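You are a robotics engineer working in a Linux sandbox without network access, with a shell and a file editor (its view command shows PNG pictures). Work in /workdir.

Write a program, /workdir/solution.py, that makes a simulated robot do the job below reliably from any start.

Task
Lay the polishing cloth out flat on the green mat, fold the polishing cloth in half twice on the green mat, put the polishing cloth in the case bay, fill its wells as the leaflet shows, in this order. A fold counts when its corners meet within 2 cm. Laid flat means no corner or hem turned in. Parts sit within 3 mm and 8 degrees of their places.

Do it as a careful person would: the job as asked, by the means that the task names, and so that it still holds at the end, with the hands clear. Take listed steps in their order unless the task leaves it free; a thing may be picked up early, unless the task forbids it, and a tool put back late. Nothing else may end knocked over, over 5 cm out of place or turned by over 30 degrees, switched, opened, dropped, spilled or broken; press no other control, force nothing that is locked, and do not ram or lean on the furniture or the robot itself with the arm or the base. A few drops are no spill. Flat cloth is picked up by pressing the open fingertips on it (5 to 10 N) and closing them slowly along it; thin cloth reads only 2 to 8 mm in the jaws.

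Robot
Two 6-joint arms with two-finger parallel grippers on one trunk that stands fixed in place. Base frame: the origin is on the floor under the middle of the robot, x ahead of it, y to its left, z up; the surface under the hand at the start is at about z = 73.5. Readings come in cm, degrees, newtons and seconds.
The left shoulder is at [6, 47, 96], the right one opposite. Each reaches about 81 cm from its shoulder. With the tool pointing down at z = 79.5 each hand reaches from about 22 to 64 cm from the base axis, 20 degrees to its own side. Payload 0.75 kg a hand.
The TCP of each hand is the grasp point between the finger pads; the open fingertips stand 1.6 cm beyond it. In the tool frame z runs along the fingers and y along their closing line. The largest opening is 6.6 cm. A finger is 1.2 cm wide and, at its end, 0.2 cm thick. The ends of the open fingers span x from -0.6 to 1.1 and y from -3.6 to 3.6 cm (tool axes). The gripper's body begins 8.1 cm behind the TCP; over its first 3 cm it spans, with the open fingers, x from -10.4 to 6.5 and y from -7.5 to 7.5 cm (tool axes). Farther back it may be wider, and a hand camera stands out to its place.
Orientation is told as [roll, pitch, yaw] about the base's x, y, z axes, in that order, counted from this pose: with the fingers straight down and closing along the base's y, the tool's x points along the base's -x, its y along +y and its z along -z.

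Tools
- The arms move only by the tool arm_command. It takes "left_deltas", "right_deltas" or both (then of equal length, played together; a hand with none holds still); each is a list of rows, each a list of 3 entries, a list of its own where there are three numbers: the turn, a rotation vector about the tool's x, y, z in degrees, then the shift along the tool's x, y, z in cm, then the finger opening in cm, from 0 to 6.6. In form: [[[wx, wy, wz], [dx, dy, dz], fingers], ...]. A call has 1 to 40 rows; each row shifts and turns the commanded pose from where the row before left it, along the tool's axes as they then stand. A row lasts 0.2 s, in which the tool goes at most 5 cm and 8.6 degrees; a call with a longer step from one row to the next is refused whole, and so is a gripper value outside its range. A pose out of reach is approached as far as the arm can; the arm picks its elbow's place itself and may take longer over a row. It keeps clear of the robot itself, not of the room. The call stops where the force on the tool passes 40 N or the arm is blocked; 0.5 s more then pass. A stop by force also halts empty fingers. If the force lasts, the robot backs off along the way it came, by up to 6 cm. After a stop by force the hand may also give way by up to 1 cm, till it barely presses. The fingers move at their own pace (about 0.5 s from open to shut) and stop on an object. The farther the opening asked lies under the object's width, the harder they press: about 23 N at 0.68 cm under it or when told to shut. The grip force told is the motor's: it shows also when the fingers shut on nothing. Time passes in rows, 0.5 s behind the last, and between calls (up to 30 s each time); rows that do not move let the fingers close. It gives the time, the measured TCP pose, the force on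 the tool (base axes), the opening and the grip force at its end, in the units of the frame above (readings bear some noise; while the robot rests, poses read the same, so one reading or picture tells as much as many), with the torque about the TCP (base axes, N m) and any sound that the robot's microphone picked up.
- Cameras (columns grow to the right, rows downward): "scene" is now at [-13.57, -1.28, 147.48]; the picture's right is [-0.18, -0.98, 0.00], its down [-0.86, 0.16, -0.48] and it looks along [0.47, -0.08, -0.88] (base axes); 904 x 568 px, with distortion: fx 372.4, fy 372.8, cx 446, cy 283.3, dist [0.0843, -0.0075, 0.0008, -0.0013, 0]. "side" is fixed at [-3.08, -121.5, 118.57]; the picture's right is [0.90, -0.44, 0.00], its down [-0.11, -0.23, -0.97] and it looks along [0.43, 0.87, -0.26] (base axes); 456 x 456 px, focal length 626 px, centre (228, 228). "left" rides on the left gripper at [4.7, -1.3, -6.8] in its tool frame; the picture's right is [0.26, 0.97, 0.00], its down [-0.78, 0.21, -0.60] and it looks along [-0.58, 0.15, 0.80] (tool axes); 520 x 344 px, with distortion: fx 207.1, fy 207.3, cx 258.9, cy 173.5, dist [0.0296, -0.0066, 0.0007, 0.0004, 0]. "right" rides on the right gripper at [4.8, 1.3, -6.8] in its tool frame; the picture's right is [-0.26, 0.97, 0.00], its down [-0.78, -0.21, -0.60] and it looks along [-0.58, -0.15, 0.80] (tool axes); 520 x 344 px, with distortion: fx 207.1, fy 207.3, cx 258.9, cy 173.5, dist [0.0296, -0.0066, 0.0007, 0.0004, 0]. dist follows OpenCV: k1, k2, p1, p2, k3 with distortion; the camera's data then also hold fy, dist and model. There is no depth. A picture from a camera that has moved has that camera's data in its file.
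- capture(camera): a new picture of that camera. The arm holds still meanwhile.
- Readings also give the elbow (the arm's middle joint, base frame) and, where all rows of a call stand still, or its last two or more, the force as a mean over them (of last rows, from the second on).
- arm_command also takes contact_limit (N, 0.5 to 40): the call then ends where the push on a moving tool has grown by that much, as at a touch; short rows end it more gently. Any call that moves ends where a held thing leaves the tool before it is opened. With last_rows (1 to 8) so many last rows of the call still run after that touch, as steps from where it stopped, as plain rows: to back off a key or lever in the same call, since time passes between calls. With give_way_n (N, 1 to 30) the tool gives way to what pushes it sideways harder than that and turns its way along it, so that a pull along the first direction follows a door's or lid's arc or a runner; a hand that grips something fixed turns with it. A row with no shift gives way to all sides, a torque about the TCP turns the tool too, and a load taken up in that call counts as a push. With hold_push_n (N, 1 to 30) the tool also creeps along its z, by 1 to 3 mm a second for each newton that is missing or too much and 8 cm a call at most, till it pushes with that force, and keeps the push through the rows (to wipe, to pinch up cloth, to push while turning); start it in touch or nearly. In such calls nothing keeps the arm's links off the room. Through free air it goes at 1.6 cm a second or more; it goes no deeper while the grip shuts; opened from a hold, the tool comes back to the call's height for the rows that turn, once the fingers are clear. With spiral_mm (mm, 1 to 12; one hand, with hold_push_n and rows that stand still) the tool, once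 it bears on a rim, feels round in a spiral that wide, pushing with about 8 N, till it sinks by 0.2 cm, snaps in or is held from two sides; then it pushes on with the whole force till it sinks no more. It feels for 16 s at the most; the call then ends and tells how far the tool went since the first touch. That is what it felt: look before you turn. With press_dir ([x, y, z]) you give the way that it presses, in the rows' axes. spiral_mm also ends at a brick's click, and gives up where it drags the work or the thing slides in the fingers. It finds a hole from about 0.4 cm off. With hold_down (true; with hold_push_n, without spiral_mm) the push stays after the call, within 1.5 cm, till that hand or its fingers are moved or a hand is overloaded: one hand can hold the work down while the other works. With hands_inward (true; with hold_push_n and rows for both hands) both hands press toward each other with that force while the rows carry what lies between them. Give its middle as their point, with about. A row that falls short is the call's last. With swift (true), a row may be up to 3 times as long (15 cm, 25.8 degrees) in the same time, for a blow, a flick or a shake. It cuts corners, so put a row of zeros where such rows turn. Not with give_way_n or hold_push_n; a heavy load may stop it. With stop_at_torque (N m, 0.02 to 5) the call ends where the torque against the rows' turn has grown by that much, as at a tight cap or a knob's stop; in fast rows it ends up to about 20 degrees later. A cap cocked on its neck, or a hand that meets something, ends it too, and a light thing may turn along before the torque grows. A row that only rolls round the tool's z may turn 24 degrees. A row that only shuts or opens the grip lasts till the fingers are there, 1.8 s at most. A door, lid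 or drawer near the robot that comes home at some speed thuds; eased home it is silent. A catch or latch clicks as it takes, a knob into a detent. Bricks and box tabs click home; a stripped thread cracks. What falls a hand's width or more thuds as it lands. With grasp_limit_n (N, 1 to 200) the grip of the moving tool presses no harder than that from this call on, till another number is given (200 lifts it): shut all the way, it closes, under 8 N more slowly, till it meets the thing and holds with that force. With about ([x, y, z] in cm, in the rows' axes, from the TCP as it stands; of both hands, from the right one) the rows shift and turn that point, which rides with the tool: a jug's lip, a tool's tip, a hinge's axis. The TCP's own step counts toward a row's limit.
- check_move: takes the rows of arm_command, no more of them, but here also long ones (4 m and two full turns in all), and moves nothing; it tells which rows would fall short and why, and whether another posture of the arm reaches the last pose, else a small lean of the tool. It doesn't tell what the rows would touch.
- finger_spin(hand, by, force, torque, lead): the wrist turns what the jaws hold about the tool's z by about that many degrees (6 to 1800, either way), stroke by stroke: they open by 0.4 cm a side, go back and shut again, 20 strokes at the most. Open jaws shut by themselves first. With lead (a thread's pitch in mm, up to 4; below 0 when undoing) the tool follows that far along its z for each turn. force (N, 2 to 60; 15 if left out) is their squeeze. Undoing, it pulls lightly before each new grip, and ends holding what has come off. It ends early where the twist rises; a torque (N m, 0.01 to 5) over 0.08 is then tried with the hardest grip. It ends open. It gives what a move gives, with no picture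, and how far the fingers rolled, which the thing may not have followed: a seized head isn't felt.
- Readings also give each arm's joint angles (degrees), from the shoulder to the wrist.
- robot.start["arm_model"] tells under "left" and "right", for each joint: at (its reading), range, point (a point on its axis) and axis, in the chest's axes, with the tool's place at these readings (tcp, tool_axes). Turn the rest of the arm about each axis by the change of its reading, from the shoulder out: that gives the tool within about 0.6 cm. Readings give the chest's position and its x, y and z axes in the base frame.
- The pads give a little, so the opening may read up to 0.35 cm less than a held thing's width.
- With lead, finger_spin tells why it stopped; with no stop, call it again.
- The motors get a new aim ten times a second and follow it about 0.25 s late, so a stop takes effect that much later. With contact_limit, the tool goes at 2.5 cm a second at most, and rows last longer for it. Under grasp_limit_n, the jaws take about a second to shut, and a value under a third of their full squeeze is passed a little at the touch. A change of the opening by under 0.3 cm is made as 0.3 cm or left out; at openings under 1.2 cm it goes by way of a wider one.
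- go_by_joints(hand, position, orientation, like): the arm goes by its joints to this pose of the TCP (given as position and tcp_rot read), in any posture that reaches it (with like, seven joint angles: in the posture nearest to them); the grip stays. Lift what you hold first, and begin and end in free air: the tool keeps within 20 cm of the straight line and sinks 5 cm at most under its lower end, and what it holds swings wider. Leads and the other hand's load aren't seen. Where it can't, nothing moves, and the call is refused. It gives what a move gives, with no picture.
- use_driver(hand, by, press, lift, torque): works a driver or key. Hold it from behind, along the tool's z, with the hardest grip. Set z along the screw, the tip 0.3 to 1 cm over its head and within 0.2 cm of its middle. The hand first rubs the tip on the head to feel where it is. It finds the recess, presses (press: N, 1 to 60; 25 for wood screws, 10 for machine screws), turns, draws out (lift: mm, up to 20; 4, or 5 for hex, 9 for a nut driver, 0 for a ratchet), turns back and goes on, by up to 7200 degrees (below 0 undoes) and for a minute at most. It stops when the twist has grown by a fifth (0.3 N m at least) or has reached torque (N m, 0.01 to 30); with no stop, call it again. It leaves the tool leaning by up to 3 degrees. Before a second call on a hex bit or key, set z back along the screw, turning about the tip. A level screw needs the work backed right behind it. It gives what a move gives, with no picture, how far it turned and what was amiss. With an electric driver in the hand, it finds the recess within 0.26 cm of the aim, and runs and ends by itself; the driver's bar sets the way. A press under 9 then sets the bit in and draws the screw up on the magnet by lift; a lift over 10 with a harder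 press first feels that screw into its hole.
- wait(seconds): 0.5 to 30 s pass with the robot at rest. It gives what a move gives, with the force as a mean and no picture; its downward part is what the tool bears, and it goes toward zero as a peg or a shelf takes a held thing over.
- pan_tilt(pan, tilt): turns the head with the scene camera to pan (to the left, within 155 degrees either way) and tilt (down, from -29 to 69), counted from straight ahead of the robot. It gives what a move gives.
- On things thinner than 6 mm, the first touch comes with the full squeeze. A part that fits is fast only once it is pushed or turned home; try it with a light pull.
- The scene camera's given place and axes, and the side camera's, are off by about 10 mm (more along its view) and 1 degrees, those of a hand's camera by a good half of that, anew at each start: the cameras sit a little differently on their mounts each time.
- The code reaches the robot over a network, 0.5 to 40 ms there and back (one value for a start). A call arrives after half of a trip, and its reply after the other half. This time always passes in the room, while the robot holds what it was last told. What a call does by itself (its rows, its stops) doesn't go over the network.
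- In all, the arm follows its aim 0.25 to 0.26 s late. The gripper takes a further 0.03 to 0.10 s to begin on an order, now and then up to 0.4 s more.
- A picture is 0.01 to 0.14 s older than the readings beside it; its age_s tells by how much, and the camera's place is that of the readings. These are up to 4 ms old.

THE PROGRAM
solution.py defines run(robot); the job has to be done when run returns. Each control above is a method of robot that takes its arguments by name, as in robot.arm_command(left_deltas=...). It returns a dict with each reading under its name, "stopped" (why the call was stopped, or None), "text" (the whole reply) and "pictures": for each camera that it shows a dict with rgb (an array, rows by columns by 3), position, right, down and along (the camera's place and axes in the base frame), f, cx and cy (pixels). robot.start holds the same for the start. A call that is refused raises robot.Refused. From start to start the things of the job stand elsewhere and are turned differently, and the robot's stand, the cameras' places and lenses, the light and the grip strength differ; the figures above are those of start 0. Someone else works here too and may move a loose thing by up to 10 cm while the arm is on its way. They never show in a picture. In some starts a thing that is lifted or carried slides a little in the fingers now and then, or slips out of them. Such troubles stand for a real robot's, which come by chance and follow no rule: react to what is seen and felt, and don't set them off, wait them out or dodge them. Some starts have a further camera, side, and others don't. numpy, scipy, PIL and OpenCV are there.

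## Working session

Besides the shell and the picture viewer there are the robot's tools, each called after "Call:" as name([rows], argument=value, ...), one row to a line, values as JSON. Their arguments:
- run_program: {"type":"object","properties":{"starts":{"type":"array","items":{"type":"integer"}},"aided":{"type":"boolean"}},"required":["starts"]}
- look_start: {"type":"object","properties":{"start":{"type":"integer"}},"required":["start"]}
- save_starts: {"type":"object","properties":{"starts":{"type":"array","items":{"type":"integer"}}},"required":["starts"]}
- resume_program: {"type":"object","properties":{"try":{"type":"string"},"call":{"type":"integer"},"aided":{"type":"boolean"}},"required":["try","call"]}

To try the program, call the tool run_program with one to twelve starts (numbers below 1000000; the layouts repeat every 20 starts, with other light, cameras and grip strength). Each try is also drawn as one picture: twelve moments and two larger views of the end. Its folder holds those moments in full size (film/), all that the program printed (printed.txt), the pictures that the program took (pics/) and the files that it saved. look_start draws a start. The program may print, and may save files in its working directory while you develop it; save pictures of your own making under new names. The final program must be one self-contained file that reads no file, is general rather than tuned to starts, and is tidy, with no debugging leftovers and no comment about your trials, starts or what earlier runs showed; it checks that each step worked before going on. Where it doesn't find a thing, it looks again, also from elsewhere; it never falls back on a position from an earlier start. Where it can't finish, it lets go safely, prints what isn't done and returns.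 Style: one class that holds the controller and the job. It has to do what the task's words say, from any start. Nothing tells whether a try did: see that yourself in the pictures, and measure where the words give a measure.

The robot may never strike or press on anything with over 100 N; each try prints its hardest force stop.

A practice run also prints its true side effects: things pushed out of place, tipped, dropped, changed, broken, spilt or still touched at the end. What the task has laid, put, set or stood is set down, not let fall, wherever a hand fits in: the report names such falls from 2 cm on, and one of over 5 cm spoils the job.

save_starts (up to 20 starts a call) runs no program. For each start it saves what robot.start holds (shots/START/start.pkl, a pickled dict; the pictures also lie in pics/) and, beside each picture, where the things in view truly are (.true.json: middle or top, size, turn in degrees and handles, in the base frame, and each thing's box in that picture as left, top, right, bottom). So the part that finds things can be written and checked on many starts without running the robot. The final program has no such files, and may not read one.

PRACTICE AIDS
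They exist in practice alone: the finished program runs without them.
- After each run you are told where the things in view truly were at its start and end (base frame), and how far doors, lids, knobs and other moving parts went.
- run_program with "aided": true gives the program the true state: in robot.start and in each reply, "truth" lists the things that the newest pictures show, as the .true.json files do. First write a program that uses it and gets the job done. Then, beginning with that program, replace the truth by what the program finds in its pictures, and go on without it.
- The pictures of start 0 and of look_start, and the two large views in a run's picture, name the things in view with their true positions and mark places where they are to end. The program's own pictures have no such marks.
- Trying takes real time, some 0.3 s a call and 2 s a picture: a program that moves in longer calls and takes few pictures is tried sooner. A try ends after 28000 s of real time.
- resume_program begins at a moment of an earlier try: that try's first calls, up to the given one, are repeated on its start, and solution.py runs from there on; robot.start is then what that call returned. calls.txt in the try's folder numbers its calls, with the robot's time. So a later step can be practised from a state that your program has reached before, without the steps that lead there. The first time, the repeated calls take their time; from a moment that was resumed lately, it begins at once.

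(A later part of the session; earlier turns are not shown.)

```bash
cd /workdir && wc -l src/*.py && cat src/00_head.py src/10_arms.py
```

```text
   163 src/00_head.py
   259 src/10_arms.py
   234 src/20_cams.py
   120 src/30_cloth_sight.py
   185 src/40_cloth_hand.py
   246 src/45_flat.py
   260 src/50_fold.py
   241 src/60_parts_sight.py
   159 src/70_parts.py
    58 src/90_job.py
  1925 total
"""Lay out and fold a polishing cloth, put it in its case and fill the case's wells.

Lengths are in cm and angles in degrees, in the robot's base frame. A pose is
(point, axes) of the middle between the fingertips, where it truly is.
"""
import re
from itertools import permutations

import cv2
import numpy as np
from scipy.optimize import least_squares
from scipy.spatial.transform import Rotation

HANDS = ("left", "right")
SIDE = {"left": 1, "right": -1}
OTHER = {"left": "right", "right": "left"}
UP = np.array([0.0, 0.0, 1.0])
TOOL_DOWN = np.diag([-1.0, 1.0, -1.0])
TIP = np.array([0.4, 0.0, 1.6])     # the fingertips, from the TCP in tool axes
UPPER_ARM, FOREARM, HAND = 30.6, 30.0, 20.0
OPEN = 6.6
BODY = np.array([                   # boxes round the gripper, in tool axes from the fingertips
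    [[-3.4, -7.5, -10.1], [2.6, 7.5, -6.6]],
    [[-10.8, -2.5, -14.6], [2.6, 2.5, -9.7]],
    [[2.6, -3.5, -11.0], [6.3, 3.5, -7.9]],
    [[-4.5, -4.5, -23.0], [4.5, 4.5, -10.0]]])
BODY_CORNERS = np.array([[box[i, 0], box[j, 1], box[k, 2]] for box in BODY for i, j, k in np.ndindex(2, 2, 2)])

TABLE_Z = 73.5
MAT_Z = 73.7
TRAVEL_Z = 88.0                     # fingertips at this height clear all that stands on the table
TABLE_EDGE = 24.0                   # from the mat's middle toward the robot
MAT = 37.0                          # side of the green mat
CLOTH = 30.0                        # side of the cloth
CASE_Z = 75.7                       # top of the case's block of wells
FLOOR_Z = 73.9                      # floor of the wells and the bay
WELL_DEPTH = 1.68                   # below the chamfer
BAY = np.array([0.0, 5.0, 0.0])     # the bay's middle, in the case's axes

# The parts in the leaflet's order. well: x, y and radius in the case's axes; grip: the fingertips' height
# over the foot; bands: (bottom, top, radius, colour) from the foot up; rings: (height, radius, half the arc)
# of the edges that the camera of the holding hand sees.
PARTS = {
    "dust blower": {
        "well": (7.2, -12.1, 1.27), "grip": 3.5,
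        "bands": ((0, 3.4, 1.2, "red"), (3.4, 5.7, 1.8, "red"), (5.7, 8.8, 0.3, None)),
        "rings": ((0, 1.18, 40), (6.8, 0.33, 110), (8.8, 0.17, 180))},
    "lens spray": {
        "well": (7.2, -7.1, 1.47), "grip": 3.6,
        "bands": ((0, 2.8, 1.4, None), (2.8, 6.4, 1.4, "cool"), (6.4, 8.8, 0.9, "blue")),
        "rings": ((0, 1.4, 70), (2.37, 1.41, 70), (5.0, 1.41, 60), (6.26, 0.94, 80), (8.8, 0.8, 180))},
    "dusting brush": {
        "well": (1.82, -12.1, 1.02), "grip": 2.8,
        "bands": ((0, 4.0, 0.95, "dark"), (4.0, 5.3, 0.8, None), (5.3, 7.2, 0.95, "brown")),
        "rings": ((0, 0.95, 70), (4.1, 0.8, 70), (5.3, 0.74, 70), (7.2, 0.68, 180))},
    "swab tube": {
        "well": (1.82, -7.1, 1.17), "grip": 4.2,
        "bands": ((0, 2.2, 1.1, None), (2.2, 4.9, 1.1, "dark"), (4.9, 6.5, 1.1, None), (6.5, 7.6, 1.15, "yellow")),
        "rings": ((0, 1.1, 70), (2.53, 1.11, 70), (5.1, 1.11, 60), (6.35, 1.16, 60), (7.55, 1.17, 180))},
    "grease pot": {
        "well": (-2.58, -9.6, 1.88), "grip": 2.1,
        "bands": ((0, 2.6, 1.78, None), (2.6, 3.6, 1.85, "slate")),
        "rings": ((0, 1.8, 60), (2.6, 1.86, 60), (3.6, 1.85, 180))},
    "green filter": {
        "well": (-7.2, -12.1, 1.69), "grip": 1.9,
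        "bands": ((0, 3.2, 1.6, "green"),), "rings": ((0, 1.6, 60), (3.2, 1.6, 180))},
    "red filter": {
        "well": (-7.2, -7.1, 1.69), "grip": 1.9,
        "bands": ((0, 3.2, 1.6, "red"),), "rings": ((0, 1.6, 60), (3.2, 1.6, 180))}}


def vec(*values):
    return np.array(values, float)


def norm(v):
    return np.linalg.norm(v, axis=-1)


def unit(v):
    return v / np.maximum(norm(v), 1e-9)[..., None]


def turn(rotvec):
    return Rotation.from_rotvec(rotvec, degrees=True).as_matrix()


def rotvec(matrix):
    return Rotation.from_matrix(matrix).as_rotvec(degrees=True)


def heading(v):
    return np.degrees(np.arctan2(v[1], v[0]))


def toward(angle):
    return vec(np.cos(np.radians(angle)), np.sin(np.radians(angle)), 0)


def wrap(angle, period=360.0):
    return (angle + period / 2) % period - period / 2


def above(value, limit, width):
    """A soft test: 0 well under the limit, 1 well over it."""
    return np.clip((value - limit) / width + 0.5, 0, 1)


def at_height(point, z):
    return vec(point[0], point[1], z)


def grid(half_x, half_y, step):
    """Level offsets round the origin."""
    x, y = np.meshgrid(*(np.arange(-half, half + step / 2, step) for half in (half_x, half_y)))
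    return np.stack([x.ravel(), y.ravel(), np.zeros(x.size)], -1)


def yaw_of(axes):
    """The yaw of a tool once it is stood upright the shortest way."""
    upright = turn(unit(np.cross(axes[:, 2], -UP)) * lean_of(axes)) @ axes
    return heading(-upright[:, 0])


def lean_of(axes):
    return np.degrees(np.arccos(np.clip(-axes[2, 2], -1, 1)))


def tool_axes(yaw, lean=0.0):
    """Fingers down, leaning forward along yaw, closing level and across it."""
    return turn(UP * yaw) @ turn(vec(0, -lean, 0)) @ TOOL_DOWN


class Job:
    """The controller and the job."""

    def __init__(self, robot):
        self.robot = robot
        self.reading = robot.start
        self.shoulder = {h: np.add(robot.start["arm_model"][h]["point"][1], robot.start["chest position"])
                         for h in HANDS}
        self.command = {h: self.read_tcp(h) for h in HANDS}
        self.opening = {h: OPEN for h in HANDS}
        self.arm_errors = {h: [] for h in HANDS}
        self.told_mount, self.mount = {}, {}
        for h in HANDS:
            camera = self.camera_of(robot.start["pictures"][h])
            point, axes = self.command[h]
            self.told_mount[h] = (axes.T @ (camera["at"] - point) - TIP, axes.T @ camera["axes"])
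            self.mount[h] = self.told_mount[h]
        self.gains = {name: np.ones(3) for name in HANDS + ("scene",)}
        self.head_error = np.zeros(6)
        self.mat, self.mat_axes = None, np.eye(3)
        self.grip_turn = {h: 0 for h in HANDS}
        self.grip_doubt = {h: np.inf for h in HANDS}
        self.let_go_at, self.tried = [], []
        self.line, self.fold_heading = None, 0
        self.held, self.lean = None, 0
        self.case, self.case_axes = None, np.eye(3)
        self.places = {}
        self.seated = []
        self.done = []

    # ------------------------------------------------------------------ arms

    def read_tcp(self, hand):
        angles = self.reading[hand + "_tcp_rot"]
        axes = Rotation.from_euler("xyz", angles, degrees=True).as_matrix() @ TOOL_DOWN
        return np.array(self.reading[hand + "_position"], float), axes

    def arm_plane(self, hand, point, axes):
        """The turn into the arm's upright plane, and a key for how near two postures are."""
        wrist = point - HAND * axes[:, 2]
        return turn(UP * heading(wrist - self.shoulder[hand])), np.r_[point, wrist]

    def arm_error(self, hand, point, axes):
        """Shift and turn from a read pose to the true one, smoothed over all sightings but the last."""
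        if not self.arm_errors[hand]:
            return np.zeros(3), np.eye(3)
        plane, key = self.arm_plane(hand, point, axes)
        keys, errors = (np.array(column) for column in zip(*self.arm_errors[hand][-40:]))

        def likeness(a):
            return 4 + np.exp(-(norm(a - keys) / 45) ** 2) + 0.05 * np.exp(-(norm(a - keys) / 20) ** 2)

        noise = np.diag([0.1] * (len(keys) - 1) + [0.001])
        error = likeness(key) @ np.linalg.solve(likeness(keys[:, None]) + noise, errors)
        return plane @ error[:3], turn(plane @ error[3:])

    def note_arm_error(self, hand, read, true):
        plane, key = self.arm_plane(hand, *read)
        error = np.r_[plane.T @ (true[0] - read[0]), plane.T @ rotvec(true[1] @ read[1].T)]
        self.arm_errors[hand].append((key, error))

    def true_pose(self, hand, point, axes):
        shift, rotation = self.arm_error(hand, point, axes)
        return point + shift, rotation @ axes

    def tcp_for(self, hand, point, axes):
        read = point, axes
        for _ in range(3):
            shift, rotation = self.arm_error(hand, *read)
            read = point - shift, rotation.T @ axes
        return read[0] - read[1] @ TIP, read[1]

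    def pose(self, hand):
        """Where the fingertips are."""
        point, axes = self.read_tcp(hand)
        return self.true_pose(hand, point + axes @ TIP, axes)

    def aim(self, hand):
        """Where the fingertips are told to be."""
        point, axes = self.command[hand]
        return self.true_pose(hand, point + axes @ TIP, axes)

    def reaches(self, hand, point, axes, margin=2.4):
        """Whether the arm gets there, margin within its limits and with the gripper's body over the table."""
        if max(point[2], MAT_Z) + (BODY_CORNERS @ axes[2]).min() < MAT_Z + 0.3:
            return False
        shift, rotation = self.arm_error(hand, point, axes)
        axes = rotation.T @ axes
        wrist = point - shift - axes @ TIP - HAND * axes[:, 2] - self.shoulder[hand]
        span, out = norm(wrist), norm(wrist[:2])
        if not 16 < span < UPPER_ARM + FOREARM - margin:
            return False
        rise = np.arctan2(out, wrist[2]) - np.arccos((UPPER_ARM ** 2 + span ** 2 - FOREARM ** 2)
                                                     / (2 * UPPER_ARM * span))
        elbow = UPPER_ARM * (toward(heading(wrist)) * np.sin(rise) + UP * np.cos(rise))
        forearm = unit(wrist - elbow)
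        bent_down = np.cross(forearm, axes[:, 2]) @ toward(heading(wrist) + 90)
        return np.degrees(rise) < 81.3 - margin and bent_down > 0.3 and forearm @ axes[:, 2] > -0.5

    @staticmethod
    def gripper_boxes(opening):
        fingers = np.array([[[-half, opening / 2, top], [half, opening / 2 + thick, top + 1.65]]
                            for half, thick, top in ((1.1, 0.9, -1.65), (1.6, 1.6, -3.3), (2.1, 2.3, -4.95), (2.6, 3, -6.6))])
        return np.concatenate([BODY, fingers])

    def off_gripper(self, points, pose, opening):
        """How far each of the points is from a gripper in this pose."""
        boxes, local = self.gripper_boxes(opening), (points - pose[0]) @ pose[1]
        local[:, 1] = np.abs(local[:, 1])
        return norm(np.maximum(np.maximum(boxes[:, :1] - local, local - boxes[:, 1:]), 0)).min(0)

    def clearance(self, point, axes, opening=OPEN, ignore=()):
        """How far the gripper stays from the parts and, unless it works on one of them (ignore), the case."""
        balls = [np.r_[foot + axis * z, radius] for name, (foot, axis) in self.places.items() if name not in ignore
                 for low, high, radius, _ in PARTS[name]["bands"] for z in np.linspace(low + radius / 3, high - radius / 3, 3)]
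        if self.case is not None and not ignore:
            balls += [np.r_[self.in_case(x, 14, CASE_Z - 0.8), 1] for x in np.arange(-9, 9.1, 1.2)]
        if not balls:
            return np.inf
        balls = np.array(balls)
        return (self.off_gripper(balls[:, :3], (point, axes), opening) - balls[:, 3]).min()

    def hands_apart(self, left, right):
        """How far the two grippers stay from each other in these poses."""
        shares = np.stack(np.meshgrid(*[np.linspace(0, 1, 5)] * 3), -1).reshape(-1, 1, 3)
        points = (BODY[:, 0] + shares * (BODY[:, 1] - BODY[:, 0])).reshape(-1, 3)
        return min(self.off_gripper(a[0] + points @ a[1].T, b, 4).min() for a, b in ((left, right), (right, left)))

    def bearing(self, hand, point):
        return heading(point - self.shoulder[hand])

    def leaning(self, hand, point, yaw=None, wish=0):
        """Tool axes with this yaw that lean away from the shoulder as near to the wish as the reach allows."""
        out = self.bearing(hand, point)
        for lean in np.r_[np.arange(wish, 85, 2), np.arange(wish - 2, -1, -2)]:
            axes = turn(toward(out - 90) * lean) @ tool_axes(out if yaw is None else yaw)
            if self.reaches(hand, point, axes):
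                return axes
        return None

    @staticmethod
    def rows_between(start, end, step):
        """Rows that lead the hands together from start to end; each is {hand: (TCP point, axes, opening)}."""
        turns = {h: rotvec(start[h][1].T @ end[h][1]) for h in end}
        count = max(max(norm(end[h][0] - start[h][0]) / step, norm(turns[h]) / 8.3) for h in end)
        count = max(1, int(np.ceil(count)))
        return [{h: (start[h][0] + (end[h][0] - start[h][0]) * f, start[h][1] @ turn(turns[h] * f), end[h][2]) for h in end}
                for f in np.arange(1, count + 1) / count]

    def present_row(self, hands):
        return {h: self.command[h] + (self.opening[h],) for h in hands}

    def route(self, ways, step=4.0):
        """Rows through the waypoints; each is {hand: (point, axes, opening)}, with None for no change."""
        rows = [self.present_row([h for way in ways for h in way])]
        for way in ways:
            goal = dict(rows[-1])
            for h, (point, axes, opening) in way.items():
                pose = goal[h][:2] if point is None else self.tcp_for(h, point, axes)
                goal[h] = pose + (goal[h][2] if opening is None else opening,)
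            rows += self.rows_between(rows[-1], goal, step)
        return rows[1:]

    def holds(self, hand):
        return self.opening[hand] == 0 and self.reading[hand + "_opening"] > 0.05

    def play(self, rows, **options):
        """Send the rows; False if the robot stopped on the way.

        It also stops where fingertips leave cloth that they only pressed on; then the rows are taken up again.
        """
        holding, false_stops = list(filter(self.holds, HANDS)), 0
        while rows:
            passed = [self.present_row(rows[0])] + rows[:40]
            deltas = {h + "_deltas": [[rotvec(a[h][1].T @ b[h][1]).tolist(), (a[h][1].T @ (b[h][0] - a[h][0])).tolist(),
                                       float(b[h][2])] for a, b in zip(passed, passed[1:])] for h in rows[0]}
            lags = {h: self.command[h][0] - self.read_tcp(h)[0] for h in rows[0]}
            self.reading = self.robot.arm_command(**deltas, **options)
            stop = self.reading["stopped"] or "".join(line for line in self.reading["text"].splitlines() if "short by" in line)
            found = re.search(r"row (\d+)", stop)
            last = min(int(found.group(1)) if found else 40, len(passed) - 1)
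            for h, (point, axes, self.opening[h]) in passed[last].items():
                self.command[h] = (point, axes)
            if "now the measured one" in stop:
                self.command = {h: self.read_tcp(h) for h in HANDS}
            elif stop:
                for h in lags:
                    self.place_command(h, [row[h] for row in passed[:last + 1]], h + " hand out of reach" in stop, lags[h])
            rows = rows[last:]
            if stop:
                false_stops += 1
                if "left the tool" not in stop or false_stops > 3 or not all(map(self.holds, holding)):
                    return False
                rows = self.rows_between(self.present_row(lags), passed[last], 1.5) + rows
        return True

    def place_command(self, hand, passed, short, lag):
        """After a stop the command lies on the rows' line, as far as the tool got, unless the arm fell short."""
        point, axes = self.read_tcp(hand)
        best = np.inf
        for a, b in zip(passed, passed[1:]):
            for f in np.linspace(0, 1, 11):
                pose = (a[0] + (b[0] - a[0]) * f, a[1] @ turn(rotvec(a[1].T @ b[1]) * f))
                miss = norm(pose[0] - point) + 0.05 * norm(rotvec(pose[1].T @ axes))
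                if miss < best:
                    best, self.command[hand] = miss, pose
        if best > 2.5 or short:
            self.command[hand] = (point + lag, axes)

    def move(self, hand, point, axes=None, opening=None, step=4.0, rest=0, **options):
        axes = self.aim(hand)[1] if axes is None else axes
        ways = [{hand: (point, axes, opening)}] + [{hand: (None, None, None)}] * rest
        return self.play(self.route(ways, step), **options)

    def steer(self, goals, **options):
        """One step to {hand: (point, axes)} that also makes up for how far the hand trails."""
        way = {}
        for h, (point, axes) in goals.items():
            (at, turned), (aim, aimed) = self.pose(h), self.aim(h)
            lag, twist = aim - at, rotvec(aimed @ turned.T)
            way[h] = (point + lag / max(1, norm(lag) / 2.5), turn(twist / max(1, norm(twist) / 7)) @ axes, None)
        return self.play(self.route([way], 1.5), **options)

    def station(self, hand, point=None, axes=None):
        """A pose, by default the present aim, as (point, yaw, least lean) with the yaw as the wrist counts it."""
        if point is None:
            point, axes = self.aim(hand)
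        out = self.bearing(hand, point)
        return point, out + wrap(yaw_of(axes) - out), lean_of(axes)

    def ways_along(self, stations, step=4.6):
        """Waypoints through a list of {hand: station} that lean as the reach needs; None if out of reach."""
        ways = []
        for start, end in zip(stations, stations[1:]):
            count = int(max(max(norm(end[h][0] - start[h][0]) / step, abs(end[h][1] - start[h][1]) / 24) for h in end)) + 1
            for f in np.arange(1, count + 1) / count:
                ways.append({})
                for h in end:
                    point, yaw, least = (u + (v - u) * f for u, v in zip(start[h], end[h]))
                    ways[-1][h] = (point, self.leaning(h, point, yaw, least), None)
                    if ways[-1][h][1] is None:
                        return None
        return ways

    def room_along(self, stations):
        """The least clearance on the way through these stations; far below zero if they are out of reach."""
        ways = self.ways_along(stations[:1] + stations)
        return -99 if ways is None else min(self.clearance(*way[h][:2], 3) for way in ways for h in way)

    def carry(self, stations, step=2.5, **options):
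        """Take the hands together from where they are through a list of {hand: station}."""
        ways = self.ways_along([{h: self.station(h) for h in stations[0]}] + stations, step)
        return ways is not None and self.play(self.route(ways, 4.95), **options)

    def approach(self, poses, opening):
        """Go over everything on the table to {hand: (point, axes)}."""
        start = {h: self.station(h) for h in poses}
        end = {h: self.station(h, *poses[h]) for h in poses}
        stations = [start]
        if any(norm((end[h][0] - start[h][0])[:2]) > 6 or abs(end[h][1] - start[h][1]) > 30 for h in poses):
            stations += [{h: (at_height(p, max(p[2], TRAVEL_Z)), yaw, lean) for h, (p, yaw, lean) in place.items()}
                         for place in (start, end)]
        ways = (self.ways_along(stations) or []) + [{h: poses[h] + (None,) for h in poses}]
        ways = [{h: way[h][:2] + (opening,) for h in way} for way in ways]
        return self.play(self.route(ways + [{h: (None, None, None) for h in poses}], 4.8))

    def grip(self, openings, **options):
        """Work the fingers through {hand: openings} with the arms still."""
        count = max(len(o) for o in openings.values())
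        return self.play([{h: self.command[h] + (o[min(i, len(o) - 1)],) for h, o in openings.items()}
                          for i in range(count)], **options)

    def parking(self, hand):
        return self.shoulder[hand] + vec(18, 0, 8), tool_axes(-10 * SIDE[hand])

    def park(self, *hands):
        """Raise the hands, then draw them back beside the shoulders."""
        hands, opening = hands or HANDS, None if self.held else OPEN
        if "left" in hands and self.hands_apart(*map(self.pose, HANDS)) < 5:
            self.move("left", self.aim("left")[0] + vec(0, 12, 3))
        if not self.approach({h: self.parking(h) for h in hands}, opening):
            for h in 2 * hands:
                point = self.pose(h)[0]
                self.move(h, point + UP * 2 - toward(self.bearing(h, point)) * 6 * (point[2] > TABLE_Z + 1.5))
                self.approach({h: self.parking(h)}, opening)
        for h in hands:
            if norm(self.pose(h)[0] - self.aim(h)[0]) > 2:
                self.command[h] = self.read_tcp(h)
                self.approach({h: self.parking(h)}, opening)
```

```bash
cd /workdir && cat src/20_cams.py src/30_cloth_sight.py
```

```text
    # --------------------------------------------------------------- cameras

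    @staticmethod
    def camera_of(picture):
        u, _, v = np.linalg.svd(np.array([picture["right"], picture["down"], picture["along"]], float).T)
        lens = np.array([[picture["f"], 0, picture["cx"]], [0, picture.get("fy", picture["f"]), picture["cy"]],
                         [0, 0, 1.0]])
        return {"at": np.array(picture["position"], float), "axes": u @ v, "lens": lens,
                "dist": np.array(picture.get("dist", np.zeros(5)), float),
                "rgb": np.asarray(picture["rgb"], np.float32)}

    @staticmethod
    def moved(camera, change):
        return dict(camera, at=camera["at"] + change[:3], axes=turn(change[3:6]) @ camera["axes"])

    @staticmethod
    def project(camera, points):
        local = (points - camera["at"]) @ camera["axes"]
        depth = np.maximum(local[..., 2], 1e-3)
        x, y = local[..., 0] / depth, local[..., 1] / depth
        k1, k2, p1, p2 = camera["dist"][:4]
        r2 = np.minimum(x * x + y * y, 4)
        scale = 1 + k1 * r2 + k2 * r2 * r2
        plane = np.stack([x * scale + 2 * p1 * x * y + p2 * (r2 + 2 * x * x),
                          y * scale + 2 * p2 * x * y + p1 * (r2 + 2 * y * y)], -1)
        return plane * np.diag(camera["lens"])[:2] + camera["lens"][:2, 2]

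    @staticmethod
    def on_plane(camera, pixels, z):
        flat = cv2.undistortPoints(np.array(pixels, float).reshape(-1, 1, 2), camera["lens"], camera["dist"])
        rays = np.c_[flat[:, 0], np.ones(len(flat))] @ camera["axes"].T
        return camera["at"] + rays * ((z - camera["at"][2]) / rays[:, 2])[:, None]

    @staticmethod
    def sample(image, pixels):
        pixels = np.clip(pixels, -9, 9999).astype(np.float32)
        return cv2.remap(image, pixels[..., 0], pixels[..., 1], cv2.INTER_LINEAR, borderValue=0)

    @staticmethod
    def chroma(rgb):
        """Log ratios of red and of blue to green."""
        log = np.log(rgb + 4)
        return log[..., 0] - log[..., 1], log[..., 2] - log[..., 1]

    def look(self, name):
        """A new picture with the best known pose of its camera."""
        camera = self.camera_of(self.robot.capture(camera=name)["pictures"][name])
        camera["rgb"] *= self.gains[name].astype(np.float32)
        camera["name"] = name
        if name == "scene":
            return self.moved(camera, self.head_error)
        offset, axes = self.told_mount[name]
        tool = camera["axes"] @ axes.T
        camera["read"] = (camera["at"] - tool @ offset, tool)
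        return self.mounted(camera, self.true_pose(name, *camera["read"]))

    def mounted(self, camera, pose):
        offset, axes = self.mount[camera["name"]]
        return dict(camera, at=pose[0] + pose[1] @ offset, axes=pose[1] @ axes)

    def pose_behind(self, camera):
        """The pose of the hand that carries this camera."""
        offset, axes = self.mount[camera["name"]]
        tool = camera["axes"] @ axes.T
        return camera["at"] - tool @ offset, tool

    def edge_hits(self, camera, points, outward, width, strength):
        """Search across model edges, width pixels to each side.

        strength(inside, outside) rates the colours on both sides of a place.
        Gives the best pixels, the edges' normals in the picture and the ratings.
        """
        pixels = self.project(camera, points)
        normals = unit(self.project(camera, points + outward * 1e-2) - pixels)
        steps = np.arange(-width - 2, width + 2.01, 0.25)
        lines = pixels[:, None] + normals[:, None] * steps[None, :, None]
        colours = self.sample(cv2.GaussianBlur(camera["rgb"], (0, 0), 0.7), lines)
        rating = strength(colours[:, :-16], colours[:, 16:]) * (colours.sum(-1).min(1) > 0)[:, None]
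        peak = rating * np.abs(colours[:, 11:-5] - colours[:, 5:-11]).sum(-1)
        rows, best = np.arange(len(points)), peak.argmax(1)
        return lines[rows, best + 8], normals, rating[rows, best]

    def fit_camera(self, camera, edges, widths, spread):
        """Correct a camera's pose on known edges: a list of (points, along, outward, strength).

        spread tells how far each of the six numbers may be off, 0 for none.
        Gives the change, and for each point whether it was seen in its place.
        """
        points, along = (np.concatenate([edge[i] for edge in edges]) for i in (0, 1))
        change, seen = np.zeros(6), np.zeros(len(points), bool)
        for width in widths:
            guess = self.moved(camera, change)
            found = [self.edge_hits(guess, p, out, width, strength) for p, _, out, strength in edges]
            hits, _, rating = (np.concatenate(column) for column in zip(*found))
            good = rating > 0
            if good.sum() < 12:
                return change, np.zeros(len(points), bool)
            tangent = unit(self.project(guess, points + along * 1e-2) - self.project(guess, points))
            across = tangent[:, ::-1] * vec(1, -1)

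            def misses(x):
                return ((self.project(self.moved(camera, x), points) - hits) * across).sum(1)

            def costs(x, scale):
                off = misses(x * spread)[good] / max(scale, 0.5)
                return np.r_[np.sign(off) * np.sqrt(np.log1p(off ** 2)), x / 2]

            for scale in (width / 3, width / 8):
                change = spread * least_squares(costs, change / np.maximum(spread, 1e-9), args=(scale,), max_nfev=15).x
            seen = good & (np.abs(misses(change)) < 1.2)
        return change, seen

    # ----------------------------------------------------------- calibration

    @staticmethod
    def finger_edges(opening):
        """Points on the fingertips' outline as the hand's camera sees it, with tangents and normals."""
        points, along, outward = [], [], []
        for side in (1, -1):
            front, back = vec(0.486, opening / 2, 0), vec(-0.486, opening / 2 - 0.01, -0.02)
            rim = front + vec(0, 0.19, 0)
            for a, b, out in ((front, back, vec(0, -1, 0)), (rim, rim + vec(0.62, 1.27, -3), vec(1, 0, 0.2)),
                              (back, back + vec(-1.09, 0.31, -3), vec(-0.3, -1, 0))):
                mirror = vec(1, side, 1)
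                points += [(a + (b - a) * f) * mirror for f in np.linspace(0.15, 0.85, 8)]
                along += [(b - a) * mirror] * 8
                outward += [out * mirror] * 8
        return np.array(points), np.array(along), np.array(outward)

    def calibrate_mount(self, camera):
        """Find where a hand's camera sits from its view of the open fingers."""
        hand = camera["name"]
        view = dict(camera, at=self.told_mount[hand][0], axes=self.told_mount[hand][1])
        points, along, outward = self.finger_edges(self.reading[hand + "_opening"])
        normals = unit(self.project(view, points + outward * 1e-2) - self.project(view, points))
        light = cv2.GaussianBlur(np.log(view["rgb"][..., 1] + 25), (0, 0), 2)
        axis = np.arange(-2.2, 2.21, 0.17)
        shifts = np.stack(np.meshgrid(axis, axis, axis), -1).reshape(-1, 3)
        pixels = self.project(view, points[None] - shifts[:, None])
        contrast = self.sample(light, pixels + 3 * normals) - self.sample(light, pixels - 3 * normals)
        view["at"] = view["at"] + shifts[np.clip(contrast, 0, 0.6).mean(1).argmax()]

        def brighter(inside, outside):
            return 1.0 * (outside[..., 1] > 1.25 * inside[..., 1] + 4)

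        change, seen = self.fit_camera(view, [(points, along, outward, brighter)], (6, 3, 2),
                                       vec(1, 1, 1, 0.2, 0.2, 0.2))
        if seen.mean() < 0.7:
            return False
        view = self.moved(view, change)
        self.mount[hand] = (view["at"], view["axes"])
        return True

    def on_mat(self, x, y, z=MAT_Z):
        return at_height(self.mat + self.mat_axes @ vec(x, y, 0), z)

    def mat_edges(self):
        def green_to_wood(inside, outside):
            red, blue = self.chroma(outside)
            return 1.0 * ((self.chroma(inside)[0] < -0.22) & (inside[..., 1] > 35) & (red > -0.14) & (red < 0.26)
                          & (blue < -0.06) & (outside[..., 0] > 1.35 * inside[..., 0]))

        edges = []
        for angle in (0, 90, 180, 270):
            out, along = self.mat_axes @ toward(angle), self.mat_axes @ toward(angle + 90)
            points = self.mat + out * MAT / 2 + along * np.linspace(-17.5, 17.5, 30)[:, None]
            edges.append((points, np.tile(along, (30, 1)), np.tile(out, (30, 1)), green_to_wood))
        return edges

    def fit_to_mat(self, camera, widths, spread):
        """The change that puts the camera right by the mat's edges, or None if too few show."""
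        change, seen = self.fit_camera(camera, self.mat_edges(), widths, spread)
        sides = np.sort(seen.reshape(4, -1).sum(1))
        return change if sides[1] >= 7 and sides.sum() >= 45 else None

    def balance_colours(self, camera):
        """Set a camera's gains so that the mat has its known colour."""
        grid = np.array([[self.on_mat(x, y) for x in range(-16, 17, 2)] for y in range(-16, 17, 2)])
        colours = self.sample(camera["rgb"], self.project(camera, grid)).reshape(-1, 3)
        colours = colours[(self.chroma(colours)[0] < -0.25) & (colours[:, 1] > 55)]
        if len(colours) > 30:
            gains = vec(71, 114, 94) / np.median(colours, 0)
            self.gains[camera["name"]] = self.gains[camera["name"]] * gains / gains[1]

    def find_mat(self, camera):
        red, _ = self.chroma(cv2.GaussianBlur(camera["rgb"], (0, 0), 1.2))
        green = (red < -0.27) & (camera["rgb"][..., 1] > camera["rgb"][..., 2]) & (camera["rgb"][..., 1] > 45)
        green = cv2.morphologyEx(green.astype(np.uint8), cv2.MORPH_OPEN, np.ones((3, 3), np.uint8))
        outlines = cv2.findContours(green, cv2.RETR_EXTERNAL, cv2.CHAIN_APPROX_NONE)[0]
        for outline in sorted(outlines, key=cv2.contourArea, reverse=True)[:3]:
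            points = self.on_plane(camera, outline[:, 0], MAT_Z)[:, :2].astype(np.float32)
            centre, size, angle = cv2.minAreaRect(points)
            if max(abs(s - MAT) for s in size) < 4:
                self.mat, self.mat_axes = at_height(centre, MAT_Z), turn(UP * wrap(angle, 90))
                return True
        return False

    def calibrate_head(self):
        """Find the mat and set the scene camera right by it."""
        for pan, tilt in ((0, 48), (15, 44), (-15, 52)):
            self.reading = self.robot.pan_tilt(pan=pan, tilt=tilt)
            camera = self.look("scene")
            if self.find_mat(camera):
                change = self.fit_to_mat(camera, (6, 3, 2), vec(1, 1, 1, 0.7, 0.7, 1.5))
                if change is not None:
                    self.head_error = change
                    self.balance_colours(self.moved(camera, change))
                    return True
        return False

    def calibrate_arm(self, hand):
        """Look at the mat from two places to learn the camera's mount and the arm's error."""
        side = SIDE[hand]
        mounted = False
        for x, y, z, yaw in ((-12, 9, 25, -30), (3, 15, 25, -90), (-13, 12, 20, -60), (-8, 14, 30, -45)):
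            point = self.on_mat(x, y * side, TABLE_Z + z)
            axes = self.leaning(hand, point, yaw * side)
            if axes is None:
                continue
            self.move(hand, point, axes, OPEN, 4.8, rest=2)
            camera = self.look(hand)
            mounted = mounted or self.calibrate_mount(camera)
            camera = self.mounted(camera, self.true_pose(hand, *camera["read"]))
            change = self.fit_to_mat(camera, (26, 12, 5, 2), vec(1, 1, 0.7, 3, 3, 3)) if mounted else None
            if change is not None:
                camera = self.moved(camera, change)
                self.note_arm_error(hand, camera["read"], self.pose_behind(camera))
                if len(self.arm_errors[hand]) == 1:
                    self.balance_colours(camera)
                else:
                    break
        self.park(hand)
        return bool(self.arm_errors[hand])


    # ------------------------------------------------------ seeing the cloth

    def behind_fingers(self, camera):
        """The pixels of a hand's picture that its fingers cover."""
        point, axes = self.pose_behind(camera)
        gap = self.reading[camera["name"] + "_opening"] / 2
        shape = np.array([[x, gap + y, z] for xs, ys, z in (((-0.6, 0.6), (-0.1, 0.3), 0.1), ((-2.4, 1.7), (0, 2.4), -5))
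                          for x in xs for y in ys])
        covered = np.zeros(camera["rgb"].shape[:2], np.uint8)
        for side in (1, -1):
            pixels = self.project(camera, point + (shape * vec(1, side, 1)) @ axes.T)
            cv2.fillConvexPoly(covered, cv2.convexHull(np.clip(pixels, -999, 1999).astype(np.int32)), 1)
        return covered

    def cloth_outline(self, camera, centre=None, z=MAT_Z + 0.1):
        """The cloth's outline from above, anticlockwise in steps of 0.2, and which of it is in plain view.

        With a centre, only the part near it. None if no cloth shows.
        """
        if centre is None:
            cell, (x, y) = 0.125, np.meshgrid(np.arange(-30, 32, 0.125), np.arange(-24, 52, 0.125))
        else:
            middle = (centre - self.mat) @ self.mat_axes
            cell, (x, y) = 0.06, np.meshgrid(*(middle[i] + np.arange(-11, 11, 0.06) for i in (0, 1)))
        ground = np.stack([x, y, np.full_like(x, z - MAT_Z)], -1) @ self.mat_axes.T + self.mat
        pixels = self.project(camera, ground)
        rgb = cv2.GaussianBlur(self.sample(camera["rgb"], pixels), (0, 0), 1)
        plain = 1 - (self.behind_fingers(camera) if camera["name"] in HANDS else 0 * camera["rgb"][..., 0])
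        plain = (self.sample(plain.astype(np.float32), pixels) > 0.99).astype(np.uint8)
        red, blue = self.chroma(rgb)
        over_mat = np.maximum(abs(x), abs(y)) < MAT / 2 - 0.6
        mask = np.where(over_mat, (red > 0.06) & (rgb[..., 0] > 35), (red > 0.29) & (red - blue > 0.62)) & plain
        mask = cv2.morphologyEx(mask, cv2.MORPH_CLOSE, np.ones((5, 5), np.uint8))
        outlines = cv2.findContours(mask, cv2.RETR_EXTERNAL, cv2.CHAIN_APPROX_NONE)[0]
        outline = max(outlines, key=cv2.contourArea, default=None)
        if outline is None or cv2.contourArea(outline) * cell ** 2 < (60 if centre is None else 6):
            return None
        if cv2.contourArea(outline, oriented=True) < 0:
            outline = outline[::-1]
        cells = outline[:, 0, 1], outline[:, 0, 0]
        plain = cv2.erode(plain, np.ones((7, 7), np.uint8), borderValue=0)[cells]
        points = sum(np.roll(ground[cells], shift, 0) for shift in (-2, -1, 0, 1, 2)) / 5
        length = np.r_[0, np.cumsum(norm(np.roll(points, -1, 0) - points))]
        stations = np.arange(0, length[-1], 0.2)
        points = np.stack([np.interp(stations, length[:-1], points[:, i]) for i in range(3)], -1)
        return points, np.interp(stations, length[:-1], plain) > 0.9

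    @staticmethod
    def corners_of(outline):
        """The outline's corners: tip, inward heading, angle, blunt (tip to outline) and both straight runs."""
        points, plain = outline
        ahead, behind = (unit(np.roll(points, shift, 0) - points) for shift in (-12, 12))
        sharp = np.where(np.cross(ahead, behind)[:, 2] > 0, (ahead * behind).sum(1), -1)
        peaks = sharp >= np.max([np.roll(sharp, shift) for shift in range(-10, 11)], 0)
        corners = []
        for i in np.flatnonzero(peaks & (sharp > -0.75) & plain):
            lines = []
            for way in (1, -1):
                run = (i + way * np.arange(4, 160)) % len(points)
                near = points[run[:15]][plain[run[:15]]]
                if len(near) < 7:
                    break
                along = np.linalg.svd(near - near.mean(0))[2][0]
                along = along * np.sign(along @ (near[-1] - near[0]))
                off = np.abs(np.cross(along, points[run] - near.mean(0))[:, 2])
                bent = np.flatnonzero(off > 0.25 + 0.016 * np.arange(len(run)))
                lines.append((near.mean(0), along, 0.2 * (4 + (bent[0] if len(bent) else len(run)))))
            if len(lines) < 2 or abs(np.cross(lines[0][1], lines[1][1])[2]) < 0.3:
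                continue
            (a, u, run_ahead), (b, v, run_behind) = lines
            tip = a + u * np.cross(b - a, v)[2] / np.cross(u, v)[2]
            blunt = norm(points - tip).min()
            corners.append({"tip": tip if blunt < 0.8 else points[i], "yaw": heading(u + v), "blunt": blunt,
                            "angle": np.degrees(np.arccos(u @ v)), "runs": (run_ahead, run_behind)})
        return corners

    @staticmethod
    def corner_doubt(corner):
        """How unlike a true corner of the cloth this is; under 1 it is a good one."""
        return (abs(corner["angle"] - 88) / 25 + max(0, corner["blunt"] - 0.3) / 0.4
                + max(0, 6 - min(corner["runs"])) / 4 + max(0, 12 - max(corner["runs"])) / 20)

    def see_cloth(self):
        """The cloth's outline, corners (the best first), area and enclosing box; None if it does not show."""
        self.park()
        outline = self.cloth_outline(self.look("scene"))
        if outline is None:
            return None
        flat = outline[0][:, :2].astype(np.float32)
        box = cv2.minAreaRect(flat)
        return {"outline": outline[0], "corners": sorted(self.corners_of(outline), key=self.corner_doubt),
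                "area": cv2.contourArea(flat), "sides": sorted(box[1]),
                "box": np.array([at_height(p, MAT_Z) for p in cv2.boxPoints(box)])}

    def box_corner(self, sight, way):
        """The cloth's corner that lies farthest along the heading way; its doubt is high if it is amiss."""
        ideal = max(sight["box"], key=lambda p: p @ toward(way))
        corner = min(sight["corners"], key=lambda c: norm(c["tip"] - ideal), default=None)
        if corner is None or norm(corner["tip"] - ideal) > 4:
            return {"tip": ideal, "yaw": way + 180, "blunt": 4, "angle": 90, "runs": (0, 0)}
        return corner

    def overhang(self, sight):
        return np.abs((sight["outline"] - self.mat) @ self.mat_axes)[:, :2].max() - MAT / 2

    def corner_from_hand(self, hand, corner):
        """The same corner as the hand's camera shows it, or None if the cloth's edge is not there."""
        outline = self.cloth_outline(self.look_placed(hand), corner["tip"])
        if outline is None:
            return None

        def unlike(other):
            return norm(other["tip"] - corner["tip"]) / 3 + abs(wrap(other["yaw"] - corner["yaw"])) / 60

        best = min(self.corners_of(outline), key=unlike, default=None)
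        if best and unlike(best) < 1.3:
            return best
        near = outline[0][outline[1] & (norm(outline[0] - corner["tip"]) < 2)]
        return dict(corner, tip=near[(near @ toward(corner["yaw"])).argmin()]) if len(near) else None
```

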